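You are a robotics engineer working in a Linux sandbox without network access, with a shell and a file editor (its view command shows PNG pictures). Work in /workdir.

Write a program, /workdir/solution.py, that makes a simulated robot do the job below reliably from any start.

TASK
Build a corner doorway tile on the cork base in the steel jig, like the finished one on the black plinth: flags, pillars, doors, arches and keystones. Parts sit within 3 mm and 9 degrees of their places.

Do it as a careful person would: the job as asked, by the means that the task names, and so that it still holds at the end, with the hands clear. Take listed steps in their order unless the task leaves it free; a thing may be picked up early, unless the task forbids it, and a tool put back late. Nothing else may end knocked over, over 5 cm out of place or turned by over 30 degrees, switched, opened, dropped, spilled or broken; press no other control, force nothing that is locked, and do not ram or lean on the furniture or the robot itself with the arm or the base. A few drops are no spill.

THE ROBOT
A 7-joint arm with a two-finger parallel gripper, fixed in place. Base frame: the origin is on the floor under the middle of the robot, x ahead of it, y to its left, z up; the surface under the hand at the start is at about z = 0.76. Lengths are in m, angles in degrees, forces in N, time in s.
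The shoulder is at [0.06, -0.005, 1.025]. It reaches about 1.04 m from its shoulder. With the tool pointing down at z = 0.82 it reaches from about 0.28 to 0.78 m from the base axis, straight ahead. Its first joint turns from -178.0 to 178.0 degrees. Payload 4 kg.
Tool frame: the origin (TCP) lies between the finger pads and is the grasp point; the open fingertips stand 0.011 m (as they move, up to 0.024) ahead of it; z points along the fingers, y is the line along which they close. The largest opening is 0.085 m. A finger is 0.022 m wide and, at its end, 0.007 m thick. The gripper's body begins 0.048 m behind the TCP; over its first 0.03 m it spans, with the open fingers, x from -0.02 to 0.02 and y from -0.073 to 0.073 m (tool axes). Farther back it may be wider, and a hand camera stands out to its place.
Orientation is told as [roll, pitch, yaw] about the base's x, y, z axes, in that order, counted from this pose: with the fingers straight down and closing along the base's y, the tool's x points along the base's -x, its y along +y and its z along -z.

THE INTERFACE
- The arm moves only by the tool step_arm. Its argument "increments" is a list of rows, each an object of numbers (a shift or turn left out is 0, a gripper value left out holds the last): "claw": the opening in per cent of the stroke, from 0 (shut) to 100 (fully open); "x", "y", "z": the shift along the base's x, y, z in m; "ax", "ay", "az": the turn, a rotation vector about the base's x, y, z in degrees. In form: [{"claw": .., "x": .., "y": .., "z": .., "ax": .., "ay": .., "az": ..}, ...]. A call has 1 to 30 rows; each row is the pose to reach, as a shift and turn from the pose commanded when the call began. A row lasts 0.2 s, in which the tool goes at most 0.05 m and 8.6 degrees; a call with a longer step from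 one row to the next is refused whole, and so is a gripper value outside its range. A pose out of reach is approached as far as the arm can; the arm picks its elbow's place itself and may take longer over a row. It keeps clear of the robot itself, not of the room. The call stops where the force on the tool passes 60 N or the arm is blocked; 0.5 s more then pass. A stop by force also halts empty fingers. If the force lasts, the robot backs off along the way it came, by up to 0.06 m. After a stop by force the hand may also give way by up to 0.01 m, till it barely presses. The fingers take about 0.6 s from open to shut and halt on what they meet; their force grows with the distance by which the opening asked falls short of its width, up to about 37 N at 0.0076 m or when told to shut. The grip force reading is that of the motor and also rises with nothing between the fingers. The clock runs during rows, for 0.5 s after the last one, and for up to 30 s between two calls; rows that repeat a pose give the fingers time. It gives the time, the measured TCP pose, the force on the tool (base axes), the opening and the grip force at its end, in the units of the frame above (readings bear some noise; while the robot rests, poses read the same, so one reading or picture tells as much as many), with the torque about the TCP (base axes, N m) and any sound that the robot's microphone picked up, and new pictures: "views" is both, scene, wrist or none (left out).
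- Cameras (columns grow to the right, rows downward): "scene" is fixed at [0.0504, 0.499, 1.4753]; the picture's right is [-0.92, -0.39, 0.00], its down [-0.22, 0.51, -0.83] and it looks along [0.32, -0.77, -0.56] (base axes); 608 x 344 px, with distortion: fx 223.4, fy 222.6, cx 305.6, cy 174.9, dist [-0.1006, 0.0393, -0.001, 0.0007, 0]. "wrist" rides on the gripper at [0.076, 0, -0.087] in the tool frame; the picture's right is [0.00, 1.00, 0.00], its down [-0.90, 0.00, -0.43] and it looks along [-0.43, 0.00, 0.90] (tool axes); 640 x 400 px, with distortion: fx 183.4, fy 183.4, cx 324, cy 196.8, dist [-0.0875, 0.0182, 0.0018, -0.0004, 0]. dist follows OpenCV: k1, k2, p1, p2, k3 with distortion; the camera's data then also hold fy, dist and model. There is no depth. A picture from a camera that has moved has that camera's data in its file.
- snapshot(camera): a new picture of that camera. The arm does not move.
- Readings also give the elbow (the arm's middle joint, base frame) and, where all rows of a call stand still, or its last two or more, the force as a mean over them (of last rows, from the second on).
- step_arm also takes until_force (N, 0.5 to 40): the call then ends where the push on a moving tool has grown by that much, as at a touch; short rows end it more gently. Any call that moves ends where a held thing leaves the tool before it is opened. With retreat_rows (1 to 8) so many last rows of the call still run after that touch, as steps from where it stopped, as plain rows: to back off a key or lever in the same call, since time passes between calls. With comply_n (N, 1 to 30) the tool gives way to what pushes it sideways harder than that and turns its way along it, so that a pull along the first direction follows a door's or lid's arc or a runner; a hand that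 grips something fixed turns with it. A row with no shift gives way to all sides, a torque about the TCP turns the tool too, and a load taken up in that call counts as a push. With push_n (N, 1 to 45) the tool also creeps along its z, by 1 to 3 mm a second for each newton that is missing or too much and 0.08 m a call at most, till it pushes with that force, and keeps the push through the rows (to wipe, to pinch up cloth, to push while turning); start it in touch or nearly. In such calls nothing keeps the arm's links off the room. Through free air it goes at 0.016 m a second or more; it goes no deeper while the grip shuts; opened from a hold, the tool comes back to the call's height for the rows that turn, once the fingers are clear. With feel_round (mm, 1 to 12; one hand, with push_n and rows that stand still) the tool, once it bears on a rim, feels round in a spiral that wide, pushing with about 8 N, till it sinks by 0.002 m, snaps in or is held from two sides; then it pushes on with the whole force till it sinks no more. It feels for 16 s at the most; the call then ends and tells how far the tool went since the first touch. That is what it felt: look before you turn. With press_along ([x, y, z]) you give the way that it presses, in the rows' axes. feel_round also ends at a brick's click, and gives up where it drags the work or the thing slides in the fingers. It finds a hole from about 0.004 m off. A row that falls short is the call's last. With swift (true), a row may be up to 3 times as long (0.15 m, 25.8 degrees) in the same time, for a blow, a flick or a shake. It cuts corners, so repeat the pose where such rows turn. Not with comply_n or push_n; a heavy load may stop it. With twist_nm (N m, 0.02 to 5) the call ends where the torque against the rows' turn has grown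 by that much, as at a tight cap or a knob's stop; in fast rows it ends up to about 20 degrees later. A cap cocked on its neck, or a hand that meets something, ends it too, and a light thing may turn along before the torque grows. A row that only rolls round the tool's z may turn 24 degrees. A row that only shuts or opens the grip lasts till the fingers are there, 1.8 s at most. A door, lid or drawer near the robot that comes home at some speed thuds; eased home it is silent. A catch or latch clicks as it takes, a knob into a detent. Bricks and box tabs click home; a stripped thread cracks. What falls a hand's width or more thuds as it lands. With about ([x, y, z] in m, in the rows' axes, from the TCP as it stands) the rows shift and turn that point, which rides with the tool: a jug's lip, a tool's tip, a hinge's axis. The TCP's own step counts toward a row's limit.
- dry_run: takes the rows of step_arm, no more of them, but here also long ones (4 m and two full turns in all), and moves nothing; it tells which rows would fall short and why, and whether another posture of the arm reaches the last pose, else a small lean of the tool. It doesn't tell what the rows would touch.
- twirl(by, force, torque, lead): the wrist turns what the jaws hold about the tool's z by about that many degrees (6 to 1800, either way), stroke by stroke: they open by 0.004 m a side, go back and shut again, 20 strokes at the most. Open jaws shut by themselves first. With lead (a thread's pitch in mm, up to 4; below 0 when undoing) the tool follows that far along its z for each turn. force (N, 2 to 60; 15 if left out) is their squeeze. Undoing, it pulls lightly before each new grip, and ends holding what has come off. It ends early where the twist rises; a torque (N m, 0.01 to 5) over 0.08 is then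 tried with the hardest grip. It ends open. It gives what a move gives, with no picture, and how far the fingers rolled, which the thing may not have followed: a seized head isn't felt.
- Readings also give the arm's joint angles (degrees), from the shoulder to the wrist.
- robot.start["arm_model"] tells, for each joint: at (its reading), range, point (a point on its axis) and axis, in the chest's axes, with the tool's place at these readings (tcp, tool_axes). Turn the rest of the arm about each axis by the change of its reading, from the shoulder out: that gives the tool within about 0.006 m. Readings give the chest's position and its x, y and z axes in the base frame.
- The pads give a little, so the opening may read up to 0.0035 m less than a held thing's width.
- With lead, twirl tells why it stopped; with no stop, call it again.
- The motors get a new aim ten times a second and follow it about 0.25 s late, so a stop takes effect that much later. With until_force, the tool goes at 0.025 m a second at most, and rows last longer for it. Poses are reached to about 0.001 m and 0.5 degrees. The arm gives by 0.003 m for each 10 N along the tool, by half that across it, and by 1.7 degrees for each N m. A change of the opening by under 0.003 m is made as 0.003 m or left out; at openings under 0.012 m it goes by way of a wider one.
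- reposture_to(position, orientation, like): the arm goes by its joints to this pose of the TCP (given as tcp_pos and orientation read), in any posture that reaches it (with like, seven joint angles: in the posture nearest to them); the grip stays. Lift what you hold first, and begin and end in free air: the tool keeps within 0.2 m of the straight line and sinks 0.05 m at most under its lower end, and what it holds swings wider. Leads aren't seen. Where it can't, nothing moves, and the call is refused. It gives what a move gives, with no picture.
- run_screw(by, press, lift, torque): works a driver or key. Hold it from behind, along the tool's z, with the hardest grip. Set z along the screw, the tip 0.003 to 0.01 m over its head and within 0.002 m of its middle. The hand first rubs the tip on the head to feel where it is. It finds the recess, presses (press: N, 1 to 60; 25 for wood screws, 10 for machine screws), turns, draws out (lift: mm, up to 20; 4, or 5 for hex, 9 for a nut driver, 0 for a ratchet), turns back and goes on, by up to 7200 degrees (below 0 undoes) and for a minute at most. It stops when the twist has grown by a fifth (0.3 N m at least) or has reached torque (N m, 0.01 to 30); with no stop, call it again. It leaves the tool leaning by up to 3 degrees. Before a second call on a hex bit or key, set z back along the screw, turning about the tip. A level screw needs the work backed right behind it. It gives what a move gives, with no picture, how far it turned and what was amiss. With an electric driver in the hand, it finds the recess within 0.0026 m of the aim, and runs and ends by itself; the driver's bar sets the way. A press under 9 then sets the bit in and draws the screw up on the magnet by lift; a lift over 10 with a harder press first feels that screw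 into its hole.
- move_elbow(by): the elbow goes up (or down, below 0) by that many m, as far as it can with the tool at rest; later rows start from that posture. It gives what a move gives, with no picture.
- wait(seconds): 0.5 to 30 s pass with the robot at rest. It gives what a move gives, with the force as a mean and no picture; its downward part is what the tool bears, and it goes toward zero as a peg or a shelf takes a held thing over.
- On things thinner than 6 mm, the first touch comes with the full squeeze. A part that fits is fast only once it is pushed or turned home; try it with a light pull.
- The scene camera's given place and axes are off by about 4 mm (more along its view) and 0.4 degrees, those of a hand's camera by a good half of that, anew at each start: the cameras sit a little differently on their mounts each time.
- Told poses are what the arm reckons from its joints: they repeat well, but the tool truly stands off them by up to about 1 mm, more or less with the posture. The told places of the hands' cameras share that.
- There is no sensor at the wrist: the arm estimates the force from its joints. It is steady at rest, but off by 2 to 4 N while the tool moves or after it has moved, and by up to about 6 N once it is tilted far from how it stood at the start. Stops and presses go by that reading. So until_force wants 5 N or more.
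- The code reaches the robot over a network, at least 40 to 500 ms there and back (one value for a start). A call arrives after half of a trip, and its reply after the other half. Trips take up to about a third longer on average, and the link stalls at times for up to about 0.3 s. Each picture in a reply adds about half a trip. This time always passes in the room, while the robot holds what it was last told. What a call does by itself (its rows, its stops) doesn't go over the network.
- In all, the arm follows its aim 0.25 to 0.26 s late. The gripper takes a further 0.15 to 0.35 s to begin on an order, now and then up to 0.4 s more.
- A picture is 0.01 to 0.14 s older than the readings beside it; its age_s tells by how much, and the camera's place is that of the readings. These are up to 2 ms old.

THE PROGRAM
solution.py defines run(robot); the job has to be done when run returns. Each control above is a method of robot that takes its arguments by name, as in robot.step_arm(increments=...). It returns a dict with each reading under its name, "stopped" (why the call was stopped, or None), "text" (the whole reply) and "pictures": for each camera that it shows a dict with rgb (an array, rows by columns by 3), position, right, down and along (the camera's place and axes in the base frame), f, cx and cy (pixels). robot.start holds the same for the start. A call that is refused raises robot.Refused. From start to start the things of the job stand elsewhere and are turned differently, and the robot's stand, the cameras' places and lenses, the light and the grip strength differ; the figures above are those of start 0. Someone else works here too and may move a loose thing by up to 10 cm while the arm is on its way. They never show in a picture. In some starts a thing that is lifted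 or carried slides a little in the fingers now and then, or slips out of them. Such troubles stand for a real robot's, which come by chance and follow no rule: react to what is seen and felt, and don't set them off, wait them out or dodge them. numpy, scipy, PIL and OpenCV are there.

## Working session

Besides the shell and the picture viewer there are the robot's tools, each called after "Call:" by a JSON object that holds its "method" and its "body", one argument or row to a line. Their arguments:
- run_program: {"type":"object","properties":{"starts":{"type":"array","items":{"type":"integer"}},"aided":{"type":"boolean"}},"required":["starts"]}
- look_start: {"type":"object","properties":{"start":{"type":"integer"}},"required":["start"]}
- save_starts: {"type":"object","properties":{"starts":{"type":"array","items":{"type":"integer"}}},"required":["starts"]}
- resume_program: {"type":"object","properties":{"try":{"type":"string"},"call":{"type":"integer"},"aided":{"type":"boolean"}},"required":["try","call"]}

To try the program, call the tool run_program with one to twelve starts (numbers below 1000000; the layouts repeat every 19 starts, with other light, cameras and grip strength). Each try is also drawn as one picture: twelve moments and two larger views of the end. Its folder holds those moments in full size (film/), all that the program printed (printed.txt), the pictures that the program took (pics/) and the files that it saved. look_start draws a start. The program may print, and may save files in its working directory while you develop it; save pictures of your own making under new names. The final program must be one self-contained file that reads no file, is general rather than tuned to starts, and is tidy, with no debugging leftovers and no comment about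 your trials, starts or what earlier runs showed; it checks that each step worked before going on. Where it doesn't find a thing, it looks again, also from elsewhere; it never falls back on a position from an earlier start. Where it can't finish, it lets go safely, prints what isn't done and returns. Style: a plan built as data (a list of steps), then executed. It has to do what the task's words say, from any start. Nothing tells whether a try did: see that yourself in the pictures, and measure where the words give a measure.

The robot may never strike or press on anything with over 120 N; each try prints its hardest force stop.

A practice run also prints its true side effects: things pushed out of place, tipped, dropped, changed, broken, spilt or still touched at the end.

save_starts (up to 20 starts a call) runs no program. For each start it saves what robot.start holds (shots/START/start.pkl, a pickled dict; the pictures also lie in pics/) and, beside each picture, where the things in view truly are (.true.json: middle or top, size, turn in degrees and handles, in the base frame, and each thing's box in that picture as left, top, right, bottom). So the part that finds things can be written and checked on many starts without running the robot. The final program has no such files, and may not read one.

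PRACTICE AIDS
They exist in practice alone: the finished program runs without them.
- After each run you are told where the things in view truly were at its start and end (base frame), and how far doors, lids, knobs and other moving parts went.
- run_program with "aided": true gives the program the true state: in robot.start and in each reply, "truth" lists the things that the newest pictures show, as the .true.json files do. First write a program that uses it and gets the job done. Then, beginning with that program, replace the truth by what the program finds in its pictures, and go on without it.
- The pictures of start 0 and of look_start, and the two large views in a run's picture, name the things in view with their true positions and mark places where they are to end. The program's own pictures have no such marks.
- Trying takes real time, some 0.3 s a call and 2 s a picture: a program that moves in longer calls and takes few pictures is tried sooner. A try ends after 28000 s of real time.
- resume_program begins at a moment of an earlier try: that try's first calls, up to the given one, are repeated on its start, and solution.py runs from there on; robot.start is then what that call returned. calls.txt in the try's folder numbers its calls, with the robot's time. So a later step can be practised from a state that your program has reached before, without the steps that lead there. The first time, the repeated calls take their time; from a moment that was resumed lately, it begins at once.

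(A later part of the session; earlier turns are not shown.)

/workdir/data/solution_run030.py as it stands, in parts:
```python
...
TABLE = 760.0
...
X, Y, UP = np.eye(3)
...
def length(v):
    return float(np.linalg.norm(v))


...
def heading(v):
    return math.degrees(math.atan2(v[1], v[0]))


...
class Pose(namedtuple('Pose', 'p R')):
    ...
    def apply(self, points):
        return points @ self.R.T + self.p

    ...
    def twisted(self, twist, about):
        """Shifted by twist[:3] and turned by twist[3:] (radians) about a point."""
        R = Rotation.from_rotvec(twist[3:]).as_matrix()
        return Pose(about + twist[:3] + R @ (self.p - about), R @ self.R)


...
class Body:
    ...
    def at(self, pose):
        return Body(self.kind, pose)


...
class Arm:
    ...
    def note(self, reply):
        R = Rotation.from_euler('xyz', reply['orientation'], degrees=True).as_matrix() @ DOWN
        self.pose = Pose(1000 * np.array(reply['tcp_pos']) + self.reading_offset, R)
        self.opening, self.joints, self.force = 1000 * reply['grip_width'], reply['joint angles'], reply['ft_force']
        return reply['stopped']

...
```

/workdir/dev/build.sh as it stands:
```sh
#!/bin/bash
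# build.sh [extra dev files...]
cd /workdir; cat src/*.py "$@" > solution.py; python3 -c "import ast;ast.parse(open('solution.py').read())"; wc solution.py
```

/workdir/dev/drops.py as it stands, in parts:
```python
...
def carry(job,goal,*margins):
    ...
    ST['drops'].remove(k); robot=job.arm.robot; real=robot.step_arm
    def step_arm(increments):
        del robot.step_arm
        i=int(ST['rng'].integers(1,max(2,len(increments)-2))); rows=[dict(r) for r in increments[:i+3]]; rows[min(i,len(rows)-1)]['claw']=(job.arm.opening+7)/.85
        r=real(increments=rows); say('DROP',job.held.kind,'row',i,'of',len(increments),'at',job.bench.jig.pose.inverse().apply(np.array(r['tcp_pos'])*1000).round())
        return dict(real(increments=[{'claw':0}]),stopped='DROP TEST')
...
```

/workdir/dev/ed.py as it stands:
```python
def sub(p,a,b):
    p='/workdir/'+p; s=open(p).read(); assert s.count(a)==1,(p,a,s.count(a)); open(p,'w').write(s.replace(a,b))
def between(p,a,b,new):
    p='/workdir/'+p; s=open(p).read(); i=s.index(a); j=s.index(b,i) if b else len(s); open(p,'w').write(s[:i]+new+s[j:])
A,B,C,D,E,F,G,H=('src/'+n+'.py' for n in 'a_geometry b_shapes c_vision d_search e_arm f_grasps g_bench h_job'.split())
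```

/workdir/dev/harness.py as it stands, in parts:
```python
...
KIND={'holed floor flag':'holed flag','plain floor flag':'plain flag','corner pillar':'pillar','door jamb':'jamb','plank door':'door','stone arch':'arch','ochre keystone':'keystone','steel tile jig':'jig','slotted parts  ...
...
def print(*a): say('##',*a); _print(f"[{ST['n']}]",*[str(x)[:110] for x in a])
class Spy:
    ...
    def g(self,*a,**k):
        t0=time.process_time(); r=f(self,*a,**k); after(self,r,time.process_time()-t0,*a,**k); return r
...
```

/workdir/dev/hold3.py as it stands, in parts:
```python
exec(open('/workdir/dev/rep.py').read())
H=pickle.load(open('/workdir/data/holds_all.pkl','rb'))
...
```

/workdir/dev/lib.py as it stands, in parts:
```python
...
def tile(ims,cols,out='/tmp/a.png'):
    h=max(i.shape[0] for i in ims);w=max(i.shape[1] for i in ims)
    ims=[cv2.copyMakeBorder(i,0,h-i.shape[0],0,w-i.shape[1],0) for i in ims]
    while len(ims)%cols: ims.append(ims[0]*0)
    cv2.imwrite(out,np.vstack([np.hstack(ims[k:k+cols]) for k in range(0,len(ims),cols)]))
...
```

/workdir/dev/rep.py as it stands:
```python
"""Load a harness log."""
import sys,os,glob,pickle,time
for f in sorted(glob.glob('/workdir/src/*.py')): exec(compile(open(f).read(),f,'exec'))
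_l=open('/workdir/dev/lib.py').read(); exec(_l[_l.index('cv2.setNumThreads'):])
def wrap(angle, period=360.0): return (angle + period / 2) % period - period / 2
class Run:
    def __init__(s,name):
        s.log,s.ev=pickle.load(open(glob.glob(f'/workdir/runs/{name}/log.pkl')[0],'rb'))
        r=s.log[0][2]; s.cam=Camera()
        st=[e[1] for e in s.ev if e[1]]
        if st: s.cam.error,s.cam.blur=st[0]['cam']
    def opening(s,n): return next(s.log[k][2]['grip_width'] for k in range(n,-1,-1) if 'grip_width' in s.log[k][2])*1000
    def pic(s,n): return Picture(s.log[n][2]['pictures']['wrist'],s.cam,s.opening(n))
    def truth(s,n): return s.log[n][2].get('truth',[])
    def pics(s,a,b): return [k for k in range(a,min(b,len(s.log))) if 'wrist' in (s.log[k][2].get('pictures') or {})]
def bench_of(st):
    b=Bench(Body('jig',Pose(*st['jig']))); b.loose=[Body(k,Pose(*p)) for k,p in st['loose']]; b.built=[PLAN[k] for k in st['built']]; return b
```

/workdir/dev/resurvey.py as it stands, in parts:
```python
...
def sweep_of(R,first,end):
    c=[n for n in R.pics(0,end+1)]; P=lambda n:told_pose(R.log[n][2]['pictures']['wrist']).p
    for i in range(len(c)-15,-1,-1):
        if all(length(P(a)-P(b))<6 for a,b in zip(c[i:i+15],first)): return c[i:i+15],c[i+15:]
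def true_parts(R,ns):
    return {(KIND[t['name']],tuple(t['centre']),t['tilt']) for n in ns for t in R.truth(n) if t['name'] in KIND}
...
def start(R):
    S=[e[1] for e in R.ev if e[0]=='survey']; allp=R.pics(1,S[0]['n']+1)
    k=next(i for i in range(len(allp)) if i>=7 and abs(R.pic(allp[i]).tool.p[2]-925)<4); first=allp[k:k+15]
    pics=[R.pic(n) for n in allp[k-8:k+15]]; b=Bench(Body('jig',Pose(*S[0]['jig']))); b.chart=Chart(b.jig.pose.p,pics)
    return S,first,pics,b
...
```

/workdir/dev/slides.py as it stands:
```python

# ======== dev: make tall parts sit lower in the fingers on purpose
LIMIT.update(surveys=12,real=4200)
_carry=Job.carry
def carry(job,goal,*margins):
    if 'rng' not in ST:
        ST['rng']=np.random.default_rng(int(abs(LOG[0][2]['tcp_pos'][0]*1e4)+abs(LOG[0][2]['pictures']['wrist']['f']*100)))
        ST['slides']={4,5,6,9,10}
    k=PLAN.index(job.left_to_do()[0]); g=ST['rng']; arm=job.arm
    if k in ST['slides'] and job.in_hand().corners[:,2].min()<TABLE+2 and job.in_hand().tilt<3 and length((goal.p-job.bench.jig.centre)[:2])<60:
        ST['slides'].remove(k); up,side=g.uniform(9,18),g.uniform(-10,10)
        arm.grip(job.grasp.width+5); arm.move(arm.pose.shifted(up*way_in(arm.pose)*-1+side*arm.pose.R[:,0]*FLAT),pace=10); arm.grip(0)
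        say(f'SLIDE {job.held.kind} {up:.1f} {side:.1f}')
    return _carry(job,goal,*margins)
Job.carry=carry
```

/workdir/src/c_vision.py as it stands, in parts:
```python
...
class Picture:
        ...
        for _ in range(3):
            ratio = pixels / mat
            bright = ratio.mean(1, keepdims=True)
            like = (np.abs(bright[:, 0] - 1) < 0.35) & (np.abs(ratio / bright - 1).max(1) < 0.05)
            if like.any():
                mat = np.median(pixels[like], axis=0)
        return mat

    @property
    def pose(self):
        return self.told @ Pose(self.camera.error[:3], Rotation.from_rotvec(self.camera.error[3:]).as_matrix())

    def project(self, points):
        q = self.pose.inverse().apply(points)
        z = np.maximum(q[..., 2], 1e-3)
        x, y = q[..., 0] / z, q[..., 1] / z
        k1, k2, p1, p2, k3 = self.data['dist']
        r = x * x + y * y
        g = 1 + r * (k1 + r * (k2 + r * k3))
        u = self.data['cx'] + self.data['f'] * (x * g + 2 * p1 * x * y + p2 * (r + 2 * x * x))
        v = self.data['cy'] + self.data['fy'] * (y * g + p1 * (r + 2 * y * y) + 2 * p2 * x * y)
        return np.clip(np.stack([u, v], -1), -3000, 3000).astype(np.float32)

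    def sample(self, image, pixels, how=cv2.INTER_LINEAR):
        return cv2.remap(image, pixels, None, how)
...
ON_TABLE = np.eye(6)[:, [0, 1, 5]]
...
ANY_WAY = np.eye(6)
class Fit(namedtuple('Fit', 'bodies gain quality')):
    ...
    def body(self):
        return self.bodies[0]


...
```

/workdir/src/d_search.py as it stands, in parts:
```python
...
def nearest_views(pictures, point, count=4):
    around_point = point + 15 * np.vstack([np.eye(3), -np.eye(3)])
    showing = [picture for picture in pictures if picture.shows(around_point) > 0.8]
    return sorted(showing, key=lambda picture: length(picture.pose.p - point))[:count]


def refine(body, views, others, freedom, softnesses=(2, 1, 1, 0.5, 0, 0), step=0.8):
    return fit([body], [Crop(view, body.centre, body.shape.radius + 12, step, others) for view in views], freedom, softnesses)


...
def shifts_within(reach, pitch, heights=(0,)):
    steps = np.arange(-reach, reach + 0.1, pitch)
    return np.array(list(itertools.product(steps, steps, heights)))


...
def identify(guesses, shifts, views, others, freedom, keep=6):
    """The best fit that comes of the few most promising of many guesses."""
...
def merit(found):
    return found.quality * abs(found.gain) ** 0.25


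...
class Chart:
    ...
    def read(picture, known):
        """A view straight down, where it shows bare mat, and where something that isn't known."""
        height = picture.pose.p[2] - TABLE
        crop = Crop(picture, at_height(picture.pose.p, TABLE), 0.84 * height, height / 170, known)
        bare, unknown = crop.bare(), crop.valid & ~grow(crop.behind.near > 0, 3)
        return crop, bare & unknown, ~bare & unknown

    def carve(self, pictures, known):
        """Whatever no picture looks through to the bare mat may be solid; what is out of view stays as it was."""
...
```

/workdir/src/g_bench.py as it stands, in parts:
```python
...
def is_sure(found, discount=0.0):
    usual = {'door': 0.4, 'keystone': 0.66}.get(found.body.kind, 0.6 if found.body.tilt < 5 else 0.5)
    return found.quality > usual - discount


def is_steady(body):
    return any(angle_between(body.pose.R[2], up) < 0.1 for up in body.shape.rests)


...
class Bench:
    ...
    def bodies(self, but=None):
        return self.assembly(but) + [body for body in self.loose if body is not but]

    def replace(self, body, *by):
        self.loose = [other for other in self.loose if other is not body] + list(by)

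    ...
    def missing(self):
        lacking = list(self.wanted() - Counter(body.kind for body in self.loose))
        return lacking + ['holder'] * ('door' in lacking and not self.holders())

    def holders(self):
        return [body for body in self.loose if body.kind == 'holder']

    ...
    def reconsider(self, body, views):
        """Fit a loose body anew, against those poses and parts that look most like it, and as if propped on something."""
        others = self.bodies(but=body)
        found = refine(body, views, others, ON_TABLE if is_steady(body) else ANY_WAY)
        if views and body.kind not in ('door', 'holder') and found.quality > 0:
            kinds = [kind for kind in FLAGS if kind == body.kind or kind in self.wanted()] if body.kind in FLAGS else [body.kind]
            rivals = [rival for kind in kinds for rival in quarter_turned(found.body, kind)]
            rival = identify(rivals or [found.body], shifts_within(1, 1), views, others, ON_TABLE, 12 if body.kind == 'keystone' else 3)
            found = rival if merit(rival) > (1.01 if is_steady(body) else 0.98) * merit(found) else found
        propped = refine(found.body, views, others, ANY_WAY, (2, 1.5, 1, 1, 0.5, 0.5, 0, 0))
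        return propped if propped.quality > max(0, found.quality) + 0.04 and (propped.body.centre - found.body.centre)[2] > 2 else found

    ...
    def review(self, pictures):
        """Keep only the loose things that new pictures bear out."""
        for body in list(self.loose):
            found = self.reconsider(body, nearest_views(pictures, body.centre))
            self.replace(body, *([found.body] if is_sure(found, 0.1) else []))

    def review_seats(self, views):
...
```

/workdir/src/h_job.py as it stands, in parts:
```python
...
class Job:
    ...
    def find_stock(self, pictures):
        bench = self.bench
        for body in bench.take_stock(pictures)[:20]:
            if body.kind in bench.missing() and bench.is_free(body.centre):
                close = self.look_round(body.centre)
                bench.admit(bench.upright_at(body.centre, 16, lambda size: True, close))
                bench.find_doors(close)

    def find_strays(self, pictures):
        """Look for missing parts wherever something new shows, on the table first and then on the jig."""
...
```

```bash
cd /workdir; awk -F'[][ ]' '$2>=440 && $2<=760' runs/033_start442/diag.txt | cut -c1-230 | grep -v "  jig q\|    id\|sits" | head -50; echo; grep -h "SLIDE\|hold CH\|examine q -\|examine q 0.[0-4]\|##" runs/033_start44[2346]/diag.txt | cut -c1-150 | head -70
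```

```text
[440 822s]   hold CHANGED [-0.1 25.3] -0.0 to seat [ 0.3  0.3 12.3] truth d [-0.7 -6.2 11.5] yaw 0.1 tilt 2
[440 822s] ## regrasp second jamb
[442 828s]   hold same [0. 0.] 0.0 to seat [121.8  31.3  -7.4] truth d [ 0.8 -6.2 12.2] yaw 0.0 tilt 2
[447 837s] == second jamb 0.1s at [-150.  -60.   27.] r 588 up [0. 0. 1.] slack 7 direct lean 0
[454 846s]   examine q 0.70 moved [ 1.4 -6.3  0. ] 0.1 truth d [-0.4 -0.7  0.2] yaw 0.1 tilt 0
[454 846s] == second jamb 0.1s at [-151.  -53.   27.] r 594 up [0. 0. 1.] slack 7 direct lean 0
[460 856s]   examine q 0.68 moved [ 0.2 -0.   0. ] 0.2 truth d [-0.6 -0.7  0.2] yaw 0.3 tilt 0
[466 866s]   took w 18.7 hold-nominal [-0.5  0.  -0.5]
[468 870s]   hold same [-0. -0.] -0.0 to seat [ 0.2  0.3 38.1] truth d [-0.8 -0.2 -0.2] yaw 0.3 tilt 0
[479 891s] == first door 1.5s at [199. -45.  35.] r 480 up [0. 0. 1.] slack 7 turn: close [-0. -1. -0.] slants 60 60 -> up [0. 0. 1.] at [330. -90.  30.]
[485 906s]   examine q 0.25 moved [-0.4 -2.3  0. ] 4.3 truth d [ -4.8 -14.    0.5] yaw -11.8 tilt 0
[491 917s] ## first door: the door is not in the fingers as it should be
[531 978s] survey 8s cpu missing [] built 7 cam [ 0.1  1.   5.1 -0.1 -0.1 -0.1] 0.80 [('key', 111, -104, 7, 80)]
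[531 978s] == first door 2.6s at [199. -41.  35.] r 484 up [0. 0. 1.] slack 4 turn: close [1. 0. 0.] slants 0 0 -> up [0. 0. 1.] at [330. -90.  30.]
[537 995s]   examine q 0.24 moved [-1.4 -2.1  0. ] 1.8 truth d [ -3.3 -10.    0.5] yaw -15.6 tilt 0
[537 995s] ## first door: the door is not where it was
[578 1063s] survey 11s cpu missing [] built 7 cam [ 0.1  1.   5.1 -0.1 -0.1 -0.1] 0.80 [('key', 111, -104, 7, 80)]
[578 1063s] == first door 1.1s at [200. -40.  35.] r 485 up [0. 0. 1.] slack 7 turn: close [-0. -1. -0.] slants 60 60 -> up [0. 0. 1.] at [330. -90.  30.]
[584 1083s]   examine q 0.32 moved [-1.3 -1.6  0. ] 1.2 truth d [-2.8 -9.1  0.5] yaw -14.7 tilt 0
[590 1094s] ## first door: the door is not in the fingers as it should be
[630 1162s] survey 11s cpu missing [] built 7 cam [ 0.1  1.   5.1 -0.1 -0.1 -0.1] 0.80 [('key', 111, -104, 7, 80)]
[630 1162s] == first door 2.6s at [202. -36.  35.] r 489 up [0. 0. 1.] slack 4 turn: close [1. 0. 0.] slants 0 0 -> up [0. 0. 1.] at [330. -90.  30.]
[636 1180s]   examine q 0.39 moved [-1. -2. -0.] 3.0 truth d [-1.5 -5.3  0.6] yaw -13.8 tilt 0
[644 1193s] ## first door: the door is not in the fingers as it should be
[685 1258s] survey 10s cpu missing [] built 7 cam [ 0.1  1.   5.1 -0.1 -0.1 -0.1] 0.80 [('key', 111, -104, 7, 80)]
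[685 1258s] == first door 2.6s at [202. -32.  35.] r 493 up [0. 0. 1.] slack 4 turn: close [-1. -0. -0.] slants 0 0 -> up [0. 0. 1.] at [120. -30.  30.]
[691 1275s]   examine q 0.34 moved [ 0.1 -0.4  0. ] 1.2 truth d [  1.1 -25.    0.6] yaw -26.3 tilt 7
[696 1284s] ## first door: the door is not in the fingers as it should be
[736 1351s] survey 9s cpu missing [] built 7 cam [ 0.1  1.   5.1 -0.1 -0.1 -0.1] 0.80 [('key', 111, -104, 7, 80)]
[736 1351s] == first door 2.7s at [202. -30.  35.] r 495 up [0. 0. 1.] slack 4 turn: close [1. 0. 0.] slants 0 0 -> up [0. 0. 1.] at [120. -30.  30.]
[742 1367s]   examine q 0.28 moved [-0.2 -1.8  0. ] 2.7 truth d [  1.1 -22.5   0.6] yaw -23.3 tilt 7
[750 1380s] ## first door: the door is not in the fingers as it should be

[87 181s] ## first jamb flag: stopped in row 8: the held thing left the tool; the commanded pose is now the measured one
[88 183s] ## first jamb flag: the holed flag is not in the fingers as it should be
[264 488s] SLIDE pillar 15.1 -3.4
[266 496s]   hold CHANGED [ 0.2 24.8] -0.0 to seat [ 1.1 -0.4 12.5] truth d [-27.6   2.6   3.5] yaw 1.0 tilt 40
[266 496s] ## regrasp corner pillar
[280 519s]   examine q -0.25 moved [-0.4 -0.1  0. ] 1.5 truth d [ -6.6  -8.  -28.6] yaw 57.5 tilt 90
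[280 519s] ## corner pillar: the pillar is not where it was
[382 701s] SLIDE jamb 16.5 6.5
[384 707s]   hold CHANGED [-0.1  9.9] 0.0 to seat [ 1.3 -0.3 26.9] truth d [  7.3  -0.6 -15.1] yaw 0.3 tilt 1
[384 707s] ## regrasp first jamb
[386 715s]   hold CHANGED [-0.   3.5] -0.0 to seat [177.1  88.6  -9.6] truth d [  3.5   6.6 -11.6] yaw -0.0 tilt 2
[437 813s] SLIDE jamb 10.6 -6.8
[440 822s]   hold CHANGED [-0.1 25.3] -0.0 to seat [ 0.3  0.3 12.3] truth d [-0.7 -6.2 11.5] yaw 0.1 tilt 2
[440 822s] ## regrasp second jamb
[485 906s]   examine q 0.25 moved [-0.4 -2.3  0. ] 4.3 truth d [ -4.8 -14.    0.5] yaw -11.8 tilt 0
[491 917s] ## first door: the door is not in the fingers as it should be
[537 995s]   examine q 0.24 moved [-1.4 -2.1  0. ] 1.8 truth d [ -3.3 -10.    0.5] yaw -15.6 tilt 0
[537 995s] ## first door: the door is not where it was
[584 1083s]   examine q 0.32 moved [-1.3 -1.6  0. ] 1.2 truth d [-2.8 -9.1  0.5] yaw -14.7 tilt 0
[590 1094s] ## first door: the door is not in the fingers as it should be
[636 1180s]   examine q 0.39 moved [-1. -2. -0.] 3.0 truth d [-1.5 -5.3  0.6] yaw -13.8 tilt 0
[644 1193s] ## first door: the door is not in the fingers as it should be
[691 1275s]   examine q 0.34 moved [ 0.1 -0.4  0. ] 1.2 truth d [  1.1 -25.    0.6] yaw -26.3 tilt 7
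[696 1284s] ## first door: the door is not in the fingers as it should be
[742 1367s]   examine q 0.28 moved [-0.2 -1.8  0. ] 2.7 truth d [  1.1 -22.5   0.6] yaw -23.3 tilt 7
[750 1380s] ## first door: the door is not in the fingers as it should be
[797 1460s]   examine q 0.33 moved [-0.  -0.4  0. ] 1.4 truth d [ -0.8 -25.9   0.6] yaw -23.3 tilt 7
[805 1474s] ## first door: the door is not in the fingers as it should be
[851 1558s]   examine q 0.37 moved [-0.6 -0.9  0. ] 1.8 truth d [ -9.7 -10.6   0.6] yaw -69.6 tilt 4
[856 1569s] ## first door: the door is not in the fingers as it should be
[902 1651s]   examine q 0.38 moved [-0.8 -0.6  0. ] 2.5 truth d [-6.4 -7.8  0.6] yaw -69.5 tilt 4
[908 1662s] ## first door: the door is not in the fingers as it should be
[955 1746s]   examine q 0.29 moved [-0.5 -1.5  0. ] 3.1 truth d [  0.  -20.5   0.6] yaw -21.3 tilt 7
[961 1757s] ## first door: the door is not in the fingers as it should be
[962 1758s] ## Stopped: DEV LIMIT.
[963 1759s] ## Not done: first door, second door, first arch, second arch, first keystone, second keystone
[170 307s] SLIDE pillar 11.8 4.1
[172 312s]   hold CHANGED [-0.6  4.7] -0.8 to seat [ 0.8 -2.  34.2] truth d [-2.5  1.  -6.3] yaw 0.3 tilt 1
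[180 324s]   hold CHANGED [-1.3  2.5] -1.4 to seat [-0.1 -1.3 36.8] truth d [-2.   1.1 -3.8] yaw 0.4 tilt 1
[195 373s] ## regrasp corner pillar
[208 394s]   examine q -0.73 moved [2.3 0.2 0. ] 2.6 truth d [ 46.1   1.6 -28.6] yaw 137.4 tilt 90
[208 394s] ## corner pillar: the pillar is not where it was
[310 591s] SLIDE jamb 11.0 -1.3
[313 599s]   hold CHANGED [ 0.  11.9] -0.0 to seat [ 2.3 -0.6 26.6] truth d [0.4 0.5 0.2] yaw 0.2 tilt 0
[313 599s] ## regrasp first jamb
[385 705s] SLIDE jamb 16.1 4.4
[387 709s]   hold CHANGED [0.  8.7] 0.0 to seat [-1.3 -0.5 29.6] truth d [ 0.2  5.2 -7.2] yaw -0.5 tilt 0
[387 709s] ## regrasp second jamb
[389 714s]   hold CHANGED [-0.   2.5] -0.0 to seat [122.3  57.2 -10.1] truth d [-0.4  5.5 -4.6] yaw -0.7 tilt 0
[488 865s] SLIDE arch 10.4 9.5
[516 950s] ## regrasp first arch
[566 1024s] SLIDE arch 10.3 -3.4
[568 1030s]   hold CHANGED [-0.  14.1] 0.0 to seat [-0.4 -0.3 39.9] truth d [ 0.1 -3.4  4.9] yaw -0.4 tilt 0
[568 1030s] ## regrasp second arch
[683 1197s] ## The tile is built.
[114 196s] ## second jamb flag: stopped in row 11: the held thing left the tool; the commanded pose is now the measured one
[204 337s]   hold CHANGED [-0.2 -1.6] -1.7 to seat [131.5  19.2   3.6] truth d [0.2 0.1 1. ] yaw 0.5 tilt 1
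[245 397s] SLIDE pillar 9.6 4.7
[247 403s]   hold CHANGED [-2.9  2.4] -3.5 to seat [ 0.1  1.2 34.6] truth d [-0.9  4.4 -6.2] yaw 0.0 tilt 0
[272 480s] ## regrasp corner pillar
[274 483s]   hold CHANGED [ 1.9 -0.5] 2.2 to seat [120.6  26.3  -7.6] truth d [-1.4  2.7 -6.3] yaw -0.1 tilt 6
[320 549s] SLIDE jamb 9.4 -8.1
[322 553s]   hold CHANGED [-0.1 21.3] 0.0 to seat [-0.5  0.7 15.3] truth d [ 7.3 -0.5 13. ] yaw 0.1 tilt 0
[322 553s] ## regrasp first jamb
[325 564s]   hold CHANGED [ 0.  -2.6] 0.0 to seat [181.3  22.2  -4.6] truth d [6.5 2.1 9.9] yaw 0.4 tilt 0
[375 640s] SLIDE jamb 11.1 7.6
[377 645s]   hold CHANGED [-1.9 -0.3] -5.1 to seat [-0.  -1.  37.6] truth d [  0.    8.3 -10.5] yaw -0.7 tilt 0
[399 696s] ## regrasp second jamb
[494 852s] SLIDE arch 10.6 -8.8
[495 853s] ## first arch: stopped in row 5: the held thing left the tool; the commanded pose is now the measured one
```

```bash
cd /workdir; export OMP_NUM_THREADS=1 OPENBLAS_NUM_THREADS=1; cat > dev/track.py <<'E'
"""track.py RUN name: when did the things of this name move"""
exec(open('/workdir/dev/rep.py').read())
R=Run(sys.argv[1]); seen=[]
for n,l in enumerate(R.log):
    for t in l[2].get('truth') or []:
        if sys.argv[2] in t['name']:
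            k=(tuple(np.round(t['centre'],3)),round(t['yaw']),t['tilt'])
            old=[s for s in seen if length(np.subtract(s[0][0],k[0]))<.0025 and abs(wrap(s[0][1]-k[1]))<2.5 and abs(s[0][2]-k[2])<3]
            if old: old[-1][2]=n
            else: seen.append([k,n,n])
for k,a,b in seen: print(a,b,np.array(k[0])*1000,k[1],k[2])
E
python3 dev/track.py 033_start442 holder | head; python3 dev/track.py 033_start442 keystone | head;  python3 dev/track.py 033_start442 pillar | head -20; awk -F'[][ ]' '$2>=250 && $2<=385' runs/033_start442/diag.txt | cut -c1-230 | grep -v "  jig q\|    id\|sits"
```

```text
0 264 [  58. -494.  769.] 144 0
282 641 [  49. -508.  769.] 124 0
642 747 [  47. -512.  769.] 110 0
748 958 [  45. -516.  769.] 109 0
959 963 [  45. -519.  769.] 107 0
0 382 [ 160. -414.  768.] 76 0
0 963 [ 478. -592.  768.] -136 0
383 963 [ 159. -421.  767.] 76 78
0 264 [  10. -405.  798.] -155 0
265 266 [ 272. -551.  835.] -179 40
267 269 [ 403. -518.  815.] -119 40
270 271 [ 404. -517.  795.] -119 40
272 331 [ 413. -503.  769.] -64 90
332 332 [ 413. -503.  770.] -37 90
333 335 [ 420. -496.  815.] -140 0
336 351 [ 419. -496.  798.] -140 0
352 357 [ 298. -554.  858.] -179 0
358 963 [ 298. -553.  819.] -180 0
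[255 474s]   examine q 0.70 moved [0.2 0.4 0. ] 0.5 truth d [-0.5 -0.6  0.4] yaw 0.5 tilt 0
[261 484s]   took w 19.1 hold-nominal [ 0.5  0.  -0.4]
[264 488s] SLIDE pillar 15.1 -3.4
[266 496s]   hold CHANGED [ 0.2 24.8] -0.0 to seat [ 1.1 -0.4 12.5] truth d [-27.6   2.6   3.5] yaw 1.0 tilt 40
[266 496s] ## regrasp corner pillar
[268 501s]   hold same [-0. -0.] 0.0 to seat [121.4  58.1  -7.4] truth d [-16.8 -21.9   3.4] yaw 1.3 tilt 40
[273 510s] == corner pillar 0.1s at [-150.  -30.   37.] r 612 up [0. 0. 1.] slack 7 direct lean 0
[280 519s]   examine q -0.25 moved [-0.4 -0.1  0. ] 1.5 truth d [ -6.6  -8.  -28.6] yaw 57.5 tilt 90
[280 519s] ## corner pillar: the pillar is not where it was
[320 582s]   suspects [227.  -8.   9.] [-144.  -22.    9.] [-343.  -29.   42.] [192. -49.  16.] [-192.  116.    6.] [-1.  0. 21.]
[320 582s] survey 18s cpu missing [] built 4 cam [ 0.1  1.   5.1 -0.1 -0.1 -0.1] 0.80 [('pil', -144, -21, 9, 90)]
[320 582s] == corner pillar 0.4s at [-144.  -21.    9.] r 615 up [1. 0. 0.] slack 7 turn: close [-0. -1. -0.] slants 50 40 -> up [0. 0. 1.] at [-150.  -30.   38.]
[326 605s]   examine q 0.67 moved [-0.7  0.3  0. ] 0.3 truth d [-0.   0.2 -0.2] yaw 63.4 tilt 90
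[332 615s]   took w 18.7 hold-nominal [ 0.5  0.  -0.1]
[334 620s]   hold same [0. 0.] -0.0 to seat [122.4  57.6  -4.6] truth d [-0.9 -0.4  0. ] yaw 0.2 tilt 0
[339 630s] == corner pillar 0.1s at [-150.  -30.   38.] r 612 up [0. 0. 1.] slack 7 direct lean 0
[345 638s]   examine q 0.72 moved [-0.   0.2  0. ] 0.8 truth d [ 0.  -0.3  0.4] yaw 0.8 tilt 0
[351 648s]   took w 19.1 hold-nominal [-0.2  0.   0.7]
[353 652s]   hold same [ 0. -0.] 0.0 to seat [ 0.1  0.2 38.1] truth d [-0.2 -0.2  0.3] yaw 1.0 tilt 0
[367 676s] == first jamb 0.1s at [ 147. -150.   28.] r 380 up [0. 0. 1.] slack 7 direct lean 0
[373 687s]   examine q 0.76 moved [0.2 0.2 0. ] 0.7 truth d [-1.1 -0.7  0.2] yaw 0.5 tilt 0
[379 697s]   took w 18.7 hold-nominal [-0.7  0.   0.7]
[382 701s] SLIDE jamb 16.5 6.5
[384 707s]   hold CHANGED [-0.1  9.9] 0.0 to seat [ 1.3 -0.3 26.9] truth d [  7.3  -0.6 -15.1] yaw 0.3 tilt 1
[384 707s] ## regrasp first jamb
```

```bash
cd /workdir; export OMP_NUM_THREADS=1 OPENBLAS_NUM_THREADS=1; cat > dev/path.py <<'E'
exec(open('/workdir/dev/rep.py').read())
import matplotlib; matplotlib.use('Agg')
E
cat > dev/path.py <<'E'
exec(open('/workdir/dev/rep.py').read())
R=Run(sys.argv[1]); ims=[]
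for n in map(int,sys.argv[2:]):
    st=[e[1] for e in R.ev if e[0]=='took' and e[1]['n']<n][-1]; b=bench_of(st)
    im=np.full((700,1000,3),255,np.uint8); c=b.jig.centre
    px=lambda p:np.int32(np.c_[(p[...,0].ravel()-c[0]+420)*1.7,(c[1]+230-p[...,1].ravel())*1.7])
    for x in b.bodies():
        for cs,_ in x.shape.pieces: cv2.polylines(im,[cv2.convexHull(px(x.pose.apply(cs)))],True,(0,0,0),1)
    p0=np.array(next(R.log[k][2]['tcp_pos'] for k in range(n-1,0,-1) if 'tcp_pos' in R.log[k][2]))*1000
    for r in R.log[n][1]['increments']:
        p=p0+1000*np.array([r[a] for a in 'xyz']); q=tuple(px(p)[0].tolist()); cv2.circle(im,q,17,(0,0,255),1); cv2.putText(im,f'{p[2]-p0[2]:.0f}',(q[0]-8,q[1]+4),0,.4,(255,0,0),1)
    ims.append(im[:560]); print(n,R.log[n][2]['stopped'],R.log[n][2]['ft_force'],len(R.log[n][1]['increments']))
tile(ims,1,'/workdir/pics/path.png')
E
python3 dev/path.py 033_start442 265 383
```

```text
265 None [0.3, 0.2, 3.3] 30
383 None [0.1, -0.5, 2.2] 20
```

View /workdir/pics/path.png

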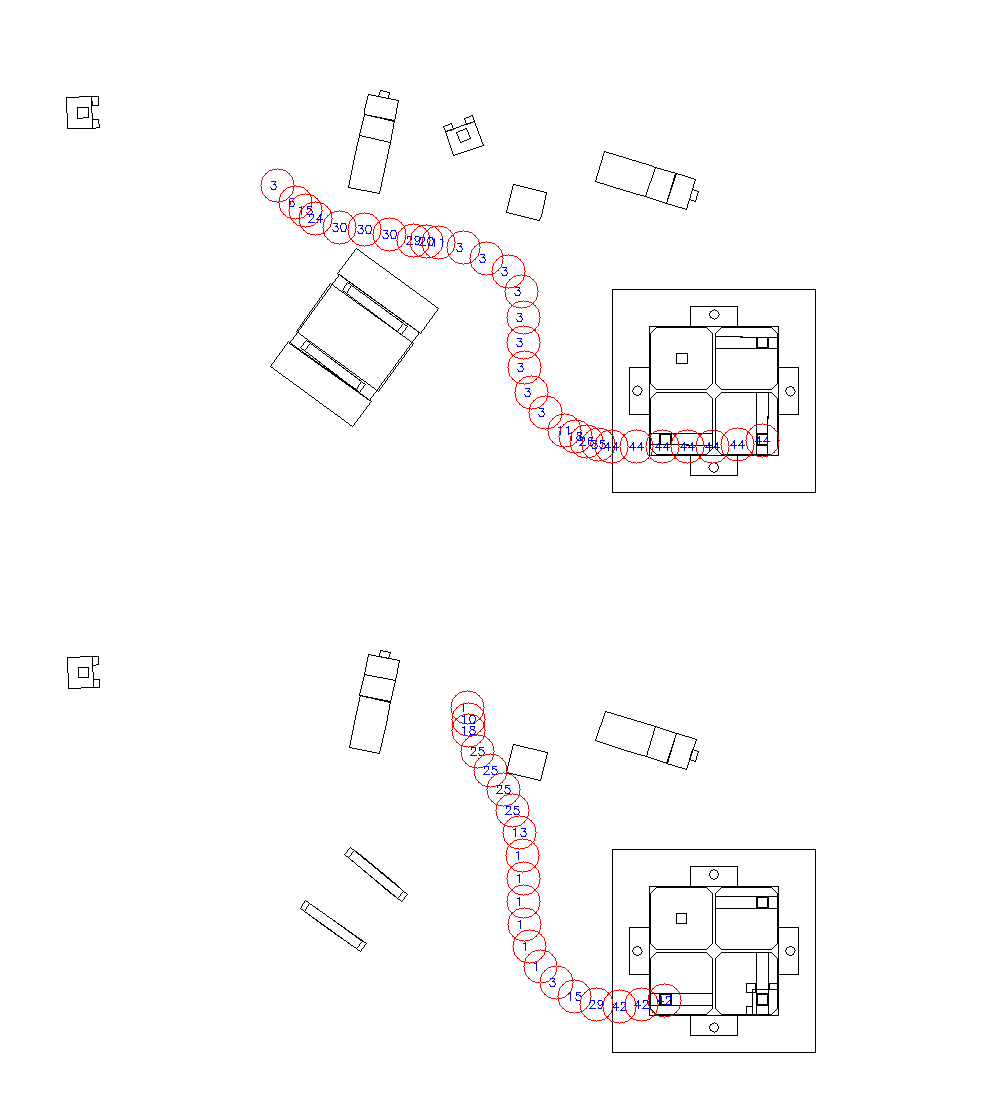

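```bash
cd /workdir; python3 - <<'E'
import glob,re
import numpy as np
good=[];bad=[]
for f in sorted(glob.glob('runs/0[23]*/diag.txt')):
    if int(f[5:8])<22: continue
    L=open(f).read().split('\n'); cur=None
    for l in L:
        m=re.search(r'== (\w+) (\w+)',l)
        if m: cur=(m.group(2),'up [0. 0. 1.]' in l.split('slack')[0],l)
        m=re.search(r'examine q (\S+) .*truth d \[(.*?)\] yaw (\S+) tilt (\d+)',l)
        if m and cur and cur[0]=='door':
            d=np.array(m.group(2).split(),float); (good if np.linalg.norm(d)<3 else bad).append((float(m.group(1)),cur[1],f[5:17],l[:12],round(np.linalg.norm(d),1)))
good.sort(); print(len(good)); print(*good[:12],sep='\n'); print(np.percentile([g[0] for g in good],[5,25,50,75])); print(*sorted(bad)[-16:],sep='\n')
E
```

```text
185
(0.36, True, '025_start405', '[476 855s]  ', np.float64(0.7))
(0.41, True, '025_start410', '[608 1322s] ', np.float64(0.6))
(0.43, True, '031_start427', '[280 466s]  ', np.float64(1.0))
(0.46, True, '023_start389', '[290 478s]  ', np.float64(1.4))
(0.46, True, '031_start427', '[253 426s]  ', np.float64(1.4))
(0.47, True, '032_start412', '[341 589s]  ', np.float64(0.7))
(0.47, True, '033_start445', '[388 614s]  ', np.float64(0.8))
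(0.48, True, '023_start380', '[251 532s]  ', np.float64(0.9))
(0.48, True, '025_start409', '[348 624s]  ', np.float64(1.2))
(0.48, True, '025_start410', '[365 662s]  ', np.float64(0.6))
(0.49, True, '024_start393', '[300 641s]  ', np.float64(0.8))
(0.49, True, '031_start424', '[287 524s]  ', np.float64(1.2))
[0.482 0.53  0.56  0.59 ]
(-0.15, True, '031_start415', '[390 680s]  ', np.float64(37.7))
(-0.15, True, '032_start438', '[444 964s]  ', np.float64(38.7))
(-0.03, False, '022_start342', '[486 928s]  ', np.float64(86.1))
(0.24, False, '025_start409', '[520 1140s] ', np.float64(3.1))
(0.24, True, '033_start442', '[537 995s]  ', np.float64(10.5))
(0.25, True, '033_start442', '[485 906s]  ', np.float64(14.8))
(0.28, True, '033_start442', '[742 1367s] ', np.float64(22.5))
(0.29, True, '033_start442', '[955 1746s] ', np.float64(20.5))
(0.32, True, '033_start442', '[584 1083s] ', np.float64(9.5))
(0.33, True, '033_start442', '[797 1460s] ', np.float64(25.9))
(0.34, True, '033_start442', '[691 1275s] ', np.float64(25.0))
(0.37, True, '033_start442', '[851 1558s] ', np.float64(14.4))
(0.38, True, '033_start442', '[902 1651s] ', np.float64(10.1))
(0.39, True, '033_start442', '[636 1180s] ', np.float64(5.5))
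(0.42, True, '025_start409', '[450 966s]  ', np.float64(4.8))
(0.6, False, '022_start344', '[511 961s]  ', np.float64(4.1))
```

```bash
cd /workdir; export OMP_NUM_THREADS=1 OPENBLAS_NUM_THREADS=1; python3 - <<'E'
exec(open('/workdir/dev/ed.py').read())
sub(G,'''        """Fit a loose body anew, against those poses and parts that look most like it, and as if propped on something."""
        others = self.bodies(but=body)
        found = refine(body, views, others, ON_TABLE if is_steady(body) else ANY_WAY)
''','''        """Fit a loose body anew: where it was, as if nudged, against the poses and parts most like it, and as if propped up."""
        others = self.bodies(but=body)
        found = refine(body, views, others, ON_TABLE if is_steady(body) else ANY_WAY)
        if views and is_steady(body) and not is_sure(found, -0.1):
            nudged = [body.at(body.pose.twisted(np.r_[0, 0, 0, angle * UP], body.centre)) for angle in np.radians(range(-30, 31, 6))]
            found = max(found, identify(nudged, shifts_within(24, 2), views, others, ON_TABLE, 1), key=merit)
''')
E
cat > dev/exam2.py <<'E'
"""exam2.py RUN kind: replay the close examinations"""
exec(open('/workdir/dev/rep.py').read())
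for run in sys.argv[2:]:
  R=Run(run); prev=None
  for e in R.ev:
    if e[0]=='examine' and sys.argv[1] in e[2][0]:
        st=e[1]; b=bench_of(st); n=st['n']; old=Body(e[2][0],Pose(*e[2][1]))
        part=min([x for x in b.loose if x.kind==old.kind],key=lambda x:length(x.centre-old.centre))
        pics=[R.pic(k) for k in R.pics(n-7,n+1)][-3:]
        t0=time.process_time(); f=b.reconsider(part,nearest_views(pics,part.centre))
        c=[t for t in R.truth(n) if KIND.get(t['name'])==old.kind]
        if not c: continue
        t=min(c,key=lambda t:length(np.array(t['centre'])*1000-f.body.centre))
        if length(f.body.centre-old.centre)>.7 or length(np.array(t['centre'])*1000-f.body.centre)>3: print(run,n,old.kind,f'q {f.quality:.2f} err {length(np.array(t["centre"])*1000-f.body.centre):.1f} (was {length(np.array(t["centre"])*1000-old.centre):.1f}) yaw {wrap(t["yaw"]-heading(f.body.pose.R[:,0]),180):.0f} tilt {t["tilt"]} {time.process_time()-t0:.1f}s',flush=True)
E
python3 dev/exam2.py door 033_start442
```

```text
033_start442 485 door q 0.49 err 1.6 (was 14.8) yaw -3 tilt 0 0.4s
033_start442 537 door q 0.51 err 0.8 (was 10.5) yaw -0 tilt 0 0.4s
033_start442 584 door q 0.50 err 1.3 (was 9.5) yaw -3 tilt 0 0.4s
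033_start442 636 door q 0.52 err 0.7 (was 5.5) yaw -1 tilt 0 0.4s
033_start442 691 door q 0.43 err 2.5 (was 25.0) yaw 6 tilt 7 0.4s
033_start442 742 door q 0.42 err 2.3 (was 22.6) yaw 5 tilt 7 0.4s
033_start442 797 door q 0.41 err 3.0 (was 26.0) yaw 9 tilt 7 0.4s
033_start442 851 door q 0.37 err 14.3 (was 14.3) yaw -70 tilt 4 0.4s
033_start442 902 door q 0.39 err 18.9 (was 10.1) yaw 78 tilt 4 0.4s
033_start442 955 door q 0.41 err 2.2 (was 20.5) yaw 6 tilt 7 0.4s
```

```bash
cd /workdir; export OMP_NUM_THREADS=1 OPENBLAS_NUM_THREADS=1; python3 - <<'E'
exec(open('/workdir/dev/ed.py').read())
sub(G,'''        """Keep only the loose things that new pictures bear out."""
        for body in list(self.loose):
            found = self.reconsider(body, nearest_views(pictures, body.centre))
            self.replace(body, *([found.body] if is_sure(found, 0.1) else []))
''','''        """Keep only the loose things that new pictures bear out; the doors in the holder go with it."""
        for body in list(self.loose):
            found = self.reconsider(body, nearest_views(pictures, body.centre))
            self.replace(body, *([found.body] if is_sure(found, 0.1) else []))
        if not self.holders():
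            self.loose = [body for body in self.loose if not body.in_holder]
''')
sub(B,'''    @property
    def glow(self):
        """How much warm light falls on its sides from below: the holder throws that on a door that stands in it."""
        return 3.6 if self.kind == 'door' and abs(self.pose.p[2] - TABLE - 5) < 1 and self.tilt < 5 else 0.0
''','''    @property
    def in_holder(self):
        return self.kind == 'door' and abs(self.pose.p[2] - TABLE - 5) < 1 and self.tilt < 5

    @property
    def glow(self):
        """How much warm light falls on its sides from below: the holder throws that on a door that stands in it."""
        return 3.6 * self.in_holder
''')
E
sed -n 28,60p dev/resurvey.py; cat dev/absent.py | head -30
```

```text
        if k==0: continue
        ns,close=sweep_of(R,first,S[k]['n']); pics=[R.pic(n) for n in ns]; T=true_parts(R,ns)
        b=bench_of(S[k]); b.chart=chart; prev=bench_of(S[k-1])
        b.loose=[x for x in b.loose if any(o.kind==x.kind and length(o.centre-x.centre)<4 for o in prev.loose) and any(length(np.array(t[1])*1000-x.centre)<6 for t in T)]
        print('survey',k,'missing',b.missing(),[(t[0],b.jig.pose.inverse().apply(np.array(t[1])*1000).round(),t[2]) for t in T if t[0]!='jig' and all(length(np.array(t[1])*1000-x.centre)>4 for x in b.bodies())])
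        t=time.time()
        for place in chart.suspects(pics,b.bodies()):
            print(' suspect',b.jig.pose.inverse().apply(place).round(),f'{time.time()-t:.0f}s')
            cl=[R.pic(n) for n in close]
            for f in b.lying_at(place,pics+cl)+(b.tumbled_at(place,pics+cl) if os.environ.get('TUMBLE') else []): print('    ',report(f,T,b))
"""quality of absent parts at their seats, and of empty holder slots"""
LIB=1; exec(open('/workdir/dev/resurvey.py').read())
for name in sys.argv[1:]:
    R=Run(name); out=[]; done=set()
    for e in R.ev:
        if e[0]!='sits': continue
        st,k,nv=e[1:]; n=st['n']; b=bench_of(st); ns=R.pics(0,n+1)
        if nv!=2 or k==12 or k in done or st['built']!=list(range(k+1)): continue
        done.add(k); step=PLAN[k+1]; V=[R.pic(m) for m in ns[-2:]]; seat=b.seat(step)
        crops=[Crop(v,seat.centre,seat.shape.radius+12,.8,b.bodies(but=step)) for v in V]
        still=fit([seat],crops,ANY_WAY,()); f=fit([seat],crops,ANY_WAY,(1.5,1,1,.5,0,0))
        out.append(f'{k+1}:{still.quality:.2f}/{f.quality:.2f}')
    print(name,*out)
    S,first,pics,b=start(R); out=[]
    for st in S[1:]:
        r=sweep_of(R,first,st['n'])
        if not r: continue
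        b=bench_of(st); pics=[R.pic(n) for n in r[0]]; T=true_parts(R,r[0]); b.loose=[x for x in b.loose if x.kind!='door']
        for holder in b.holders():
          for side in (-21,21):
            door=Body('door',holder.pose@level_pose(0,side,5,0)); V=nearest_views(pics,door.centre)
            f=refine(door,V,b.bodies(),ON_TABLE,(3,2,1,1,.5,0,0)); there=any(t[0]=='door' and length(np.array(t[1])*1000-door.centre)<12 for t in T)
            out.append(f"{'DOOR' if there else 'empty'} {f.quality:.2f} {holder.pose.inverse().apply(f.body.pose.p)[:2].round()}")
    print('   ',*out)
```

```bash
cd /workdir; export OMP_NUM_THREADS=1 OPENBLAS_NUM_THREADS=1; python3 - <<'E'
exec(open('/workdir/dev/ed.py').read())
sub(G,'''            nudged = [body.at(body.pose.twisted(np.r_[0, 0, 0, angle * UP], body.centre)) for angle in np.radians(range(-30, 31, 6))]
            found = max(found, identify(nudged, shifts_within(24, 2), views, others, ON_TABLE, 1), key=merit)
''','''            guesses = [body.at(body.pose.twisted(np.r_[0, 0, 0, angle * UP], body.centre)) for angle in np.radians(range(-30, 31, 6))]
            nudged = identify(guesses, shifts_within(24, 2), views, others, ON_TABLE, 1)
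            found = nudged if is_sure(nudged) and merit(nudged) > 1.05 * merit(found) else found
''')
E
(timeout 560 python3 dev/exam2.py "" $(ls runs | grep -E "^(025|028|029|033)_") > data/ex_a.txt 2>&1 &) ; timeout 560 python3 dev/exam2.py "" $(ls runs | grep -E "^(022|031|032)_") > data/ex_b.txt 2>&1; sleep 10; cat data/ex_a.txt data/ex_b.txt | awk '{ if ($0 ~ /was/) { split($0,a,"err "); split(a[2],b," "); w=b[3]; sub(/\)/,"",w); if (b[1]>3 || w>3) print } else print }'
```

```text
025_start404 537 door q -0.34 err 39.9 (was 39.9) yaw 5 tilt 90 0.3s
025_start404 599 door q -0.17 err 38.5 (was 38.5) yaw 4 tilt 90 0.3s
025_start407 376 door q -0.19 err 39.4 (was 39.4) yaw -1 tilt 90 0.4s
025_start407 459 door q -0.17 err 39.4 (was 39.4) yaw -2 tilt 90 0.4s
025_start409 450 door q 0.42 err 4.8 (was 4.8) yaw 7 tilt 12 0.6s
025_start409 520 door q 0.35 err 2.3 (was 3.1) yaw -2 tilt 21 0.3s
025_start410 522 door q -0.24 err 39.7 (was 39.7) yaw -0 tilt 90 0.4s
028_start404 106 door q -1.03 err 38.1 (was 38.1) yaw -1 tilt 90 0.5s
029_start404 128 door q -0.36 err 39.6 (was 39.6) yaw 2 tilt 90 0.3s
029_start404 202 door q -0.84 err 37.9 (was 37.9) yaw 0 tilt 90 0.3s
029_start404 300 door q -1.12 err 39.7 (was 39.7) yaw -2 tilt 90 0.3s
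029_start410 111 door q -0.17 err 39.5 (was 39.5) yaw -0 tilt 90 0.6s
029_start410 234 door q -0.35 err 39.7 (was 39.7) yaw -3 tilt 90 0.6s
033_start442 280 pillar q -0.25 err 30.4 (was 30.4) yaw 58 tilt 90 0.3s
033_start442 584 door q 0.50 err 1.3 (was 9.5) yaw -3 tilt 0 0.6s
033_start442 636 door q 0.52 err 0.7 (was 5.5) yaw -1 tilt 0 0.6s
033_start442 851 door q 0.37 err 14.3 (was 14.3) yaw -70 tilt 4 0.5s
033_start442 902 door q 0.38 err 10.1 (was 10.1) yaw -69 tilt 4 0.4s
033_start443 208 pillar q -0.73 err 54.3 (was 54.3) yaw -43 tilt 90 0.3s
022_start342 416 door q -0.22 err 39.0 (was 39.0) yaw 3 tilt 90 0.6s
022_start342 486 door q 0.35 err 86.0 (was 86.1) yaw 1 tilt 90 0.4s
022_start344 511 door q 0.60 err 4.0 (was 4.1) yaw -1 tilt 90 0.2s
022_start348 415 door q -0.26 err 40.6 (was 40.6) yaw 4 tilt 90 0.3s
022_start348 503 arch q 0.01 err 49.1 (was 49.1) yaw 23 tilt 0 0.5s
031_start415 390 door q -0.15 err 37.7 (was 37.7) yaw -3 tilt 90 0.3s
031_start425 316 arch q 0.47 err 99.7 (was 99.7) yaw -10 tilt 0 1.3s
031_start428 112 holed flag q 0.69 err 80.6 (was 80.6) yaw 5 tilt 0 0.6s
032_start435 280 jamb q -0.13 err 27.5 (was 27.5) yaw -0 tilt 90 0.2s
032_start438 444 door q -0.15 err 38.7 (was 38.7) yaw -1 tilt 90 0.4s
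```

```bash
cd /workdir; export OMP_NUM_THREADS=1 OPENBLAS_NUM_THREADS=1; cat > dev/holder.py <<'E'
"""holder.py RUN n: the survey that ended at call n, with the holder believed elsewhere"""
LIB=1; exec(open('/workdir/dev/resurvey.py').read())
R=Run(sys.argv[1]); n=int(sys.argv[2]); S,first,pics0,b0=start(R); chart=b0.chart; b1=bench_of(S[0])
ns,close=sweep_of(R,first,n); pics=[R.pic(k) for k in ns]; T=true_parts(R,ns)
st=[e[1] for e in R.ev if e[1] and e[1]['n']<ns[0]][-1]
for shift,yaw in (((0,0),0),((15,10),10),((-10,14),-25),((0,40),0),((60,-30),40)):
    chart.first_views=[R.pic(k) for k in first]; chart.first_known=b1.bodies(); chart.clutter=np.float32(chart.TALLEST*chart.table); chart.carve(pics0,b1.bodies())
    b=bench_of(st); b.chart=chart; h=b.holders()[0]
    b.loose=[x.at(x.pose.twisted(np.r_[shift,0,0,0,np.radians(yaw)],h.centre)) if x.kind in('door','holder') else x for x in b.loose]
    job=Job.__new__(Job); job.bench=b; job.look_round=lambda p:nearest_views(pics,p)
    t0=time.process_time(); b.review(pics); m=b.missing(); job.find_strays(pics); m2=b.missing()
    if b.missing(): job.find_stock(pics)
    print(shift,yaw,m,m2,b.missing(),f'{time.process_time()-t0:.0f}s',[(x.kind,round(min(length(np.array(t[1])*1000-x.centre) for t in T if t[0]==x.kind),1)) for x in b.loose],flush=True)
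E
timeout 560 python3 dev/holder.py 033_start442 320
```

```text
(0, 0) 0 ['pillar', 'door'] [] [] 17s [('keystone', 0.2), ('keystone', 0.8), ('arch', 0.9), ('holder', 0.5), ('arch', 0.8), ('jamb', 0.3), ('jamb', 1.1), ('door', 0.9), ('door', 0.6), ('pillar', 0.9)]
(15, 10) 10 ['pillar', 'door'] [] [] 15s [('keystone', 0.2), ('keystone', 0.8), ('arch', 0.9), ('holder', 0.4), ('arch', 0.8), ('jamb', 0.3), ('jamb', 1.1), ('door', 0.9), ('door', 0.6), ('pillar', 0.9)]
(-10, 14) -25 ['pillar', 'door'] [] [] 10s [('keystone', 0.2), ('keystone', 0.8), ('arch', 0.9), ('holder', 0.5), ('arch', 0.8), ('jamb', 0.3), ('jamb', 1.1), ('door', 0.9), ('door', 0.6), ('pillar', 0.9)]
(0, 40) 0 ['pillar', 'door', 'holder'] [] [] 18s [('keystone', 0.2), ('keystone', 0.8), ('arch', 0.9), ('arch', 0.8), ('jamb', 0.3), ('jamb', 1.1), ('holder', 0.4), ('door', 0.7), ('door', 0.6), ('pillar', 0.9)]
(60, -30) 40 ['pillar', 'door', 'holder'] [] [] 18s [('keystone', 0.2), ('keystone', 0.8), ('arch', 0.9), ('arch', 0.8), ('jamb', 0.3), ('jamb', 1.1), ('holder', 0.4), ('door', 0.7), ('door', 0.6), ('pillar', 0.9)]
```

```bash
cd /workdir; dev/build.sh dev/harness.py dev/slides.py; python3 -c "import runpy;runpy.run_path('solution.py')"
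```

```text
  1995  11302 109108 solution.py
```

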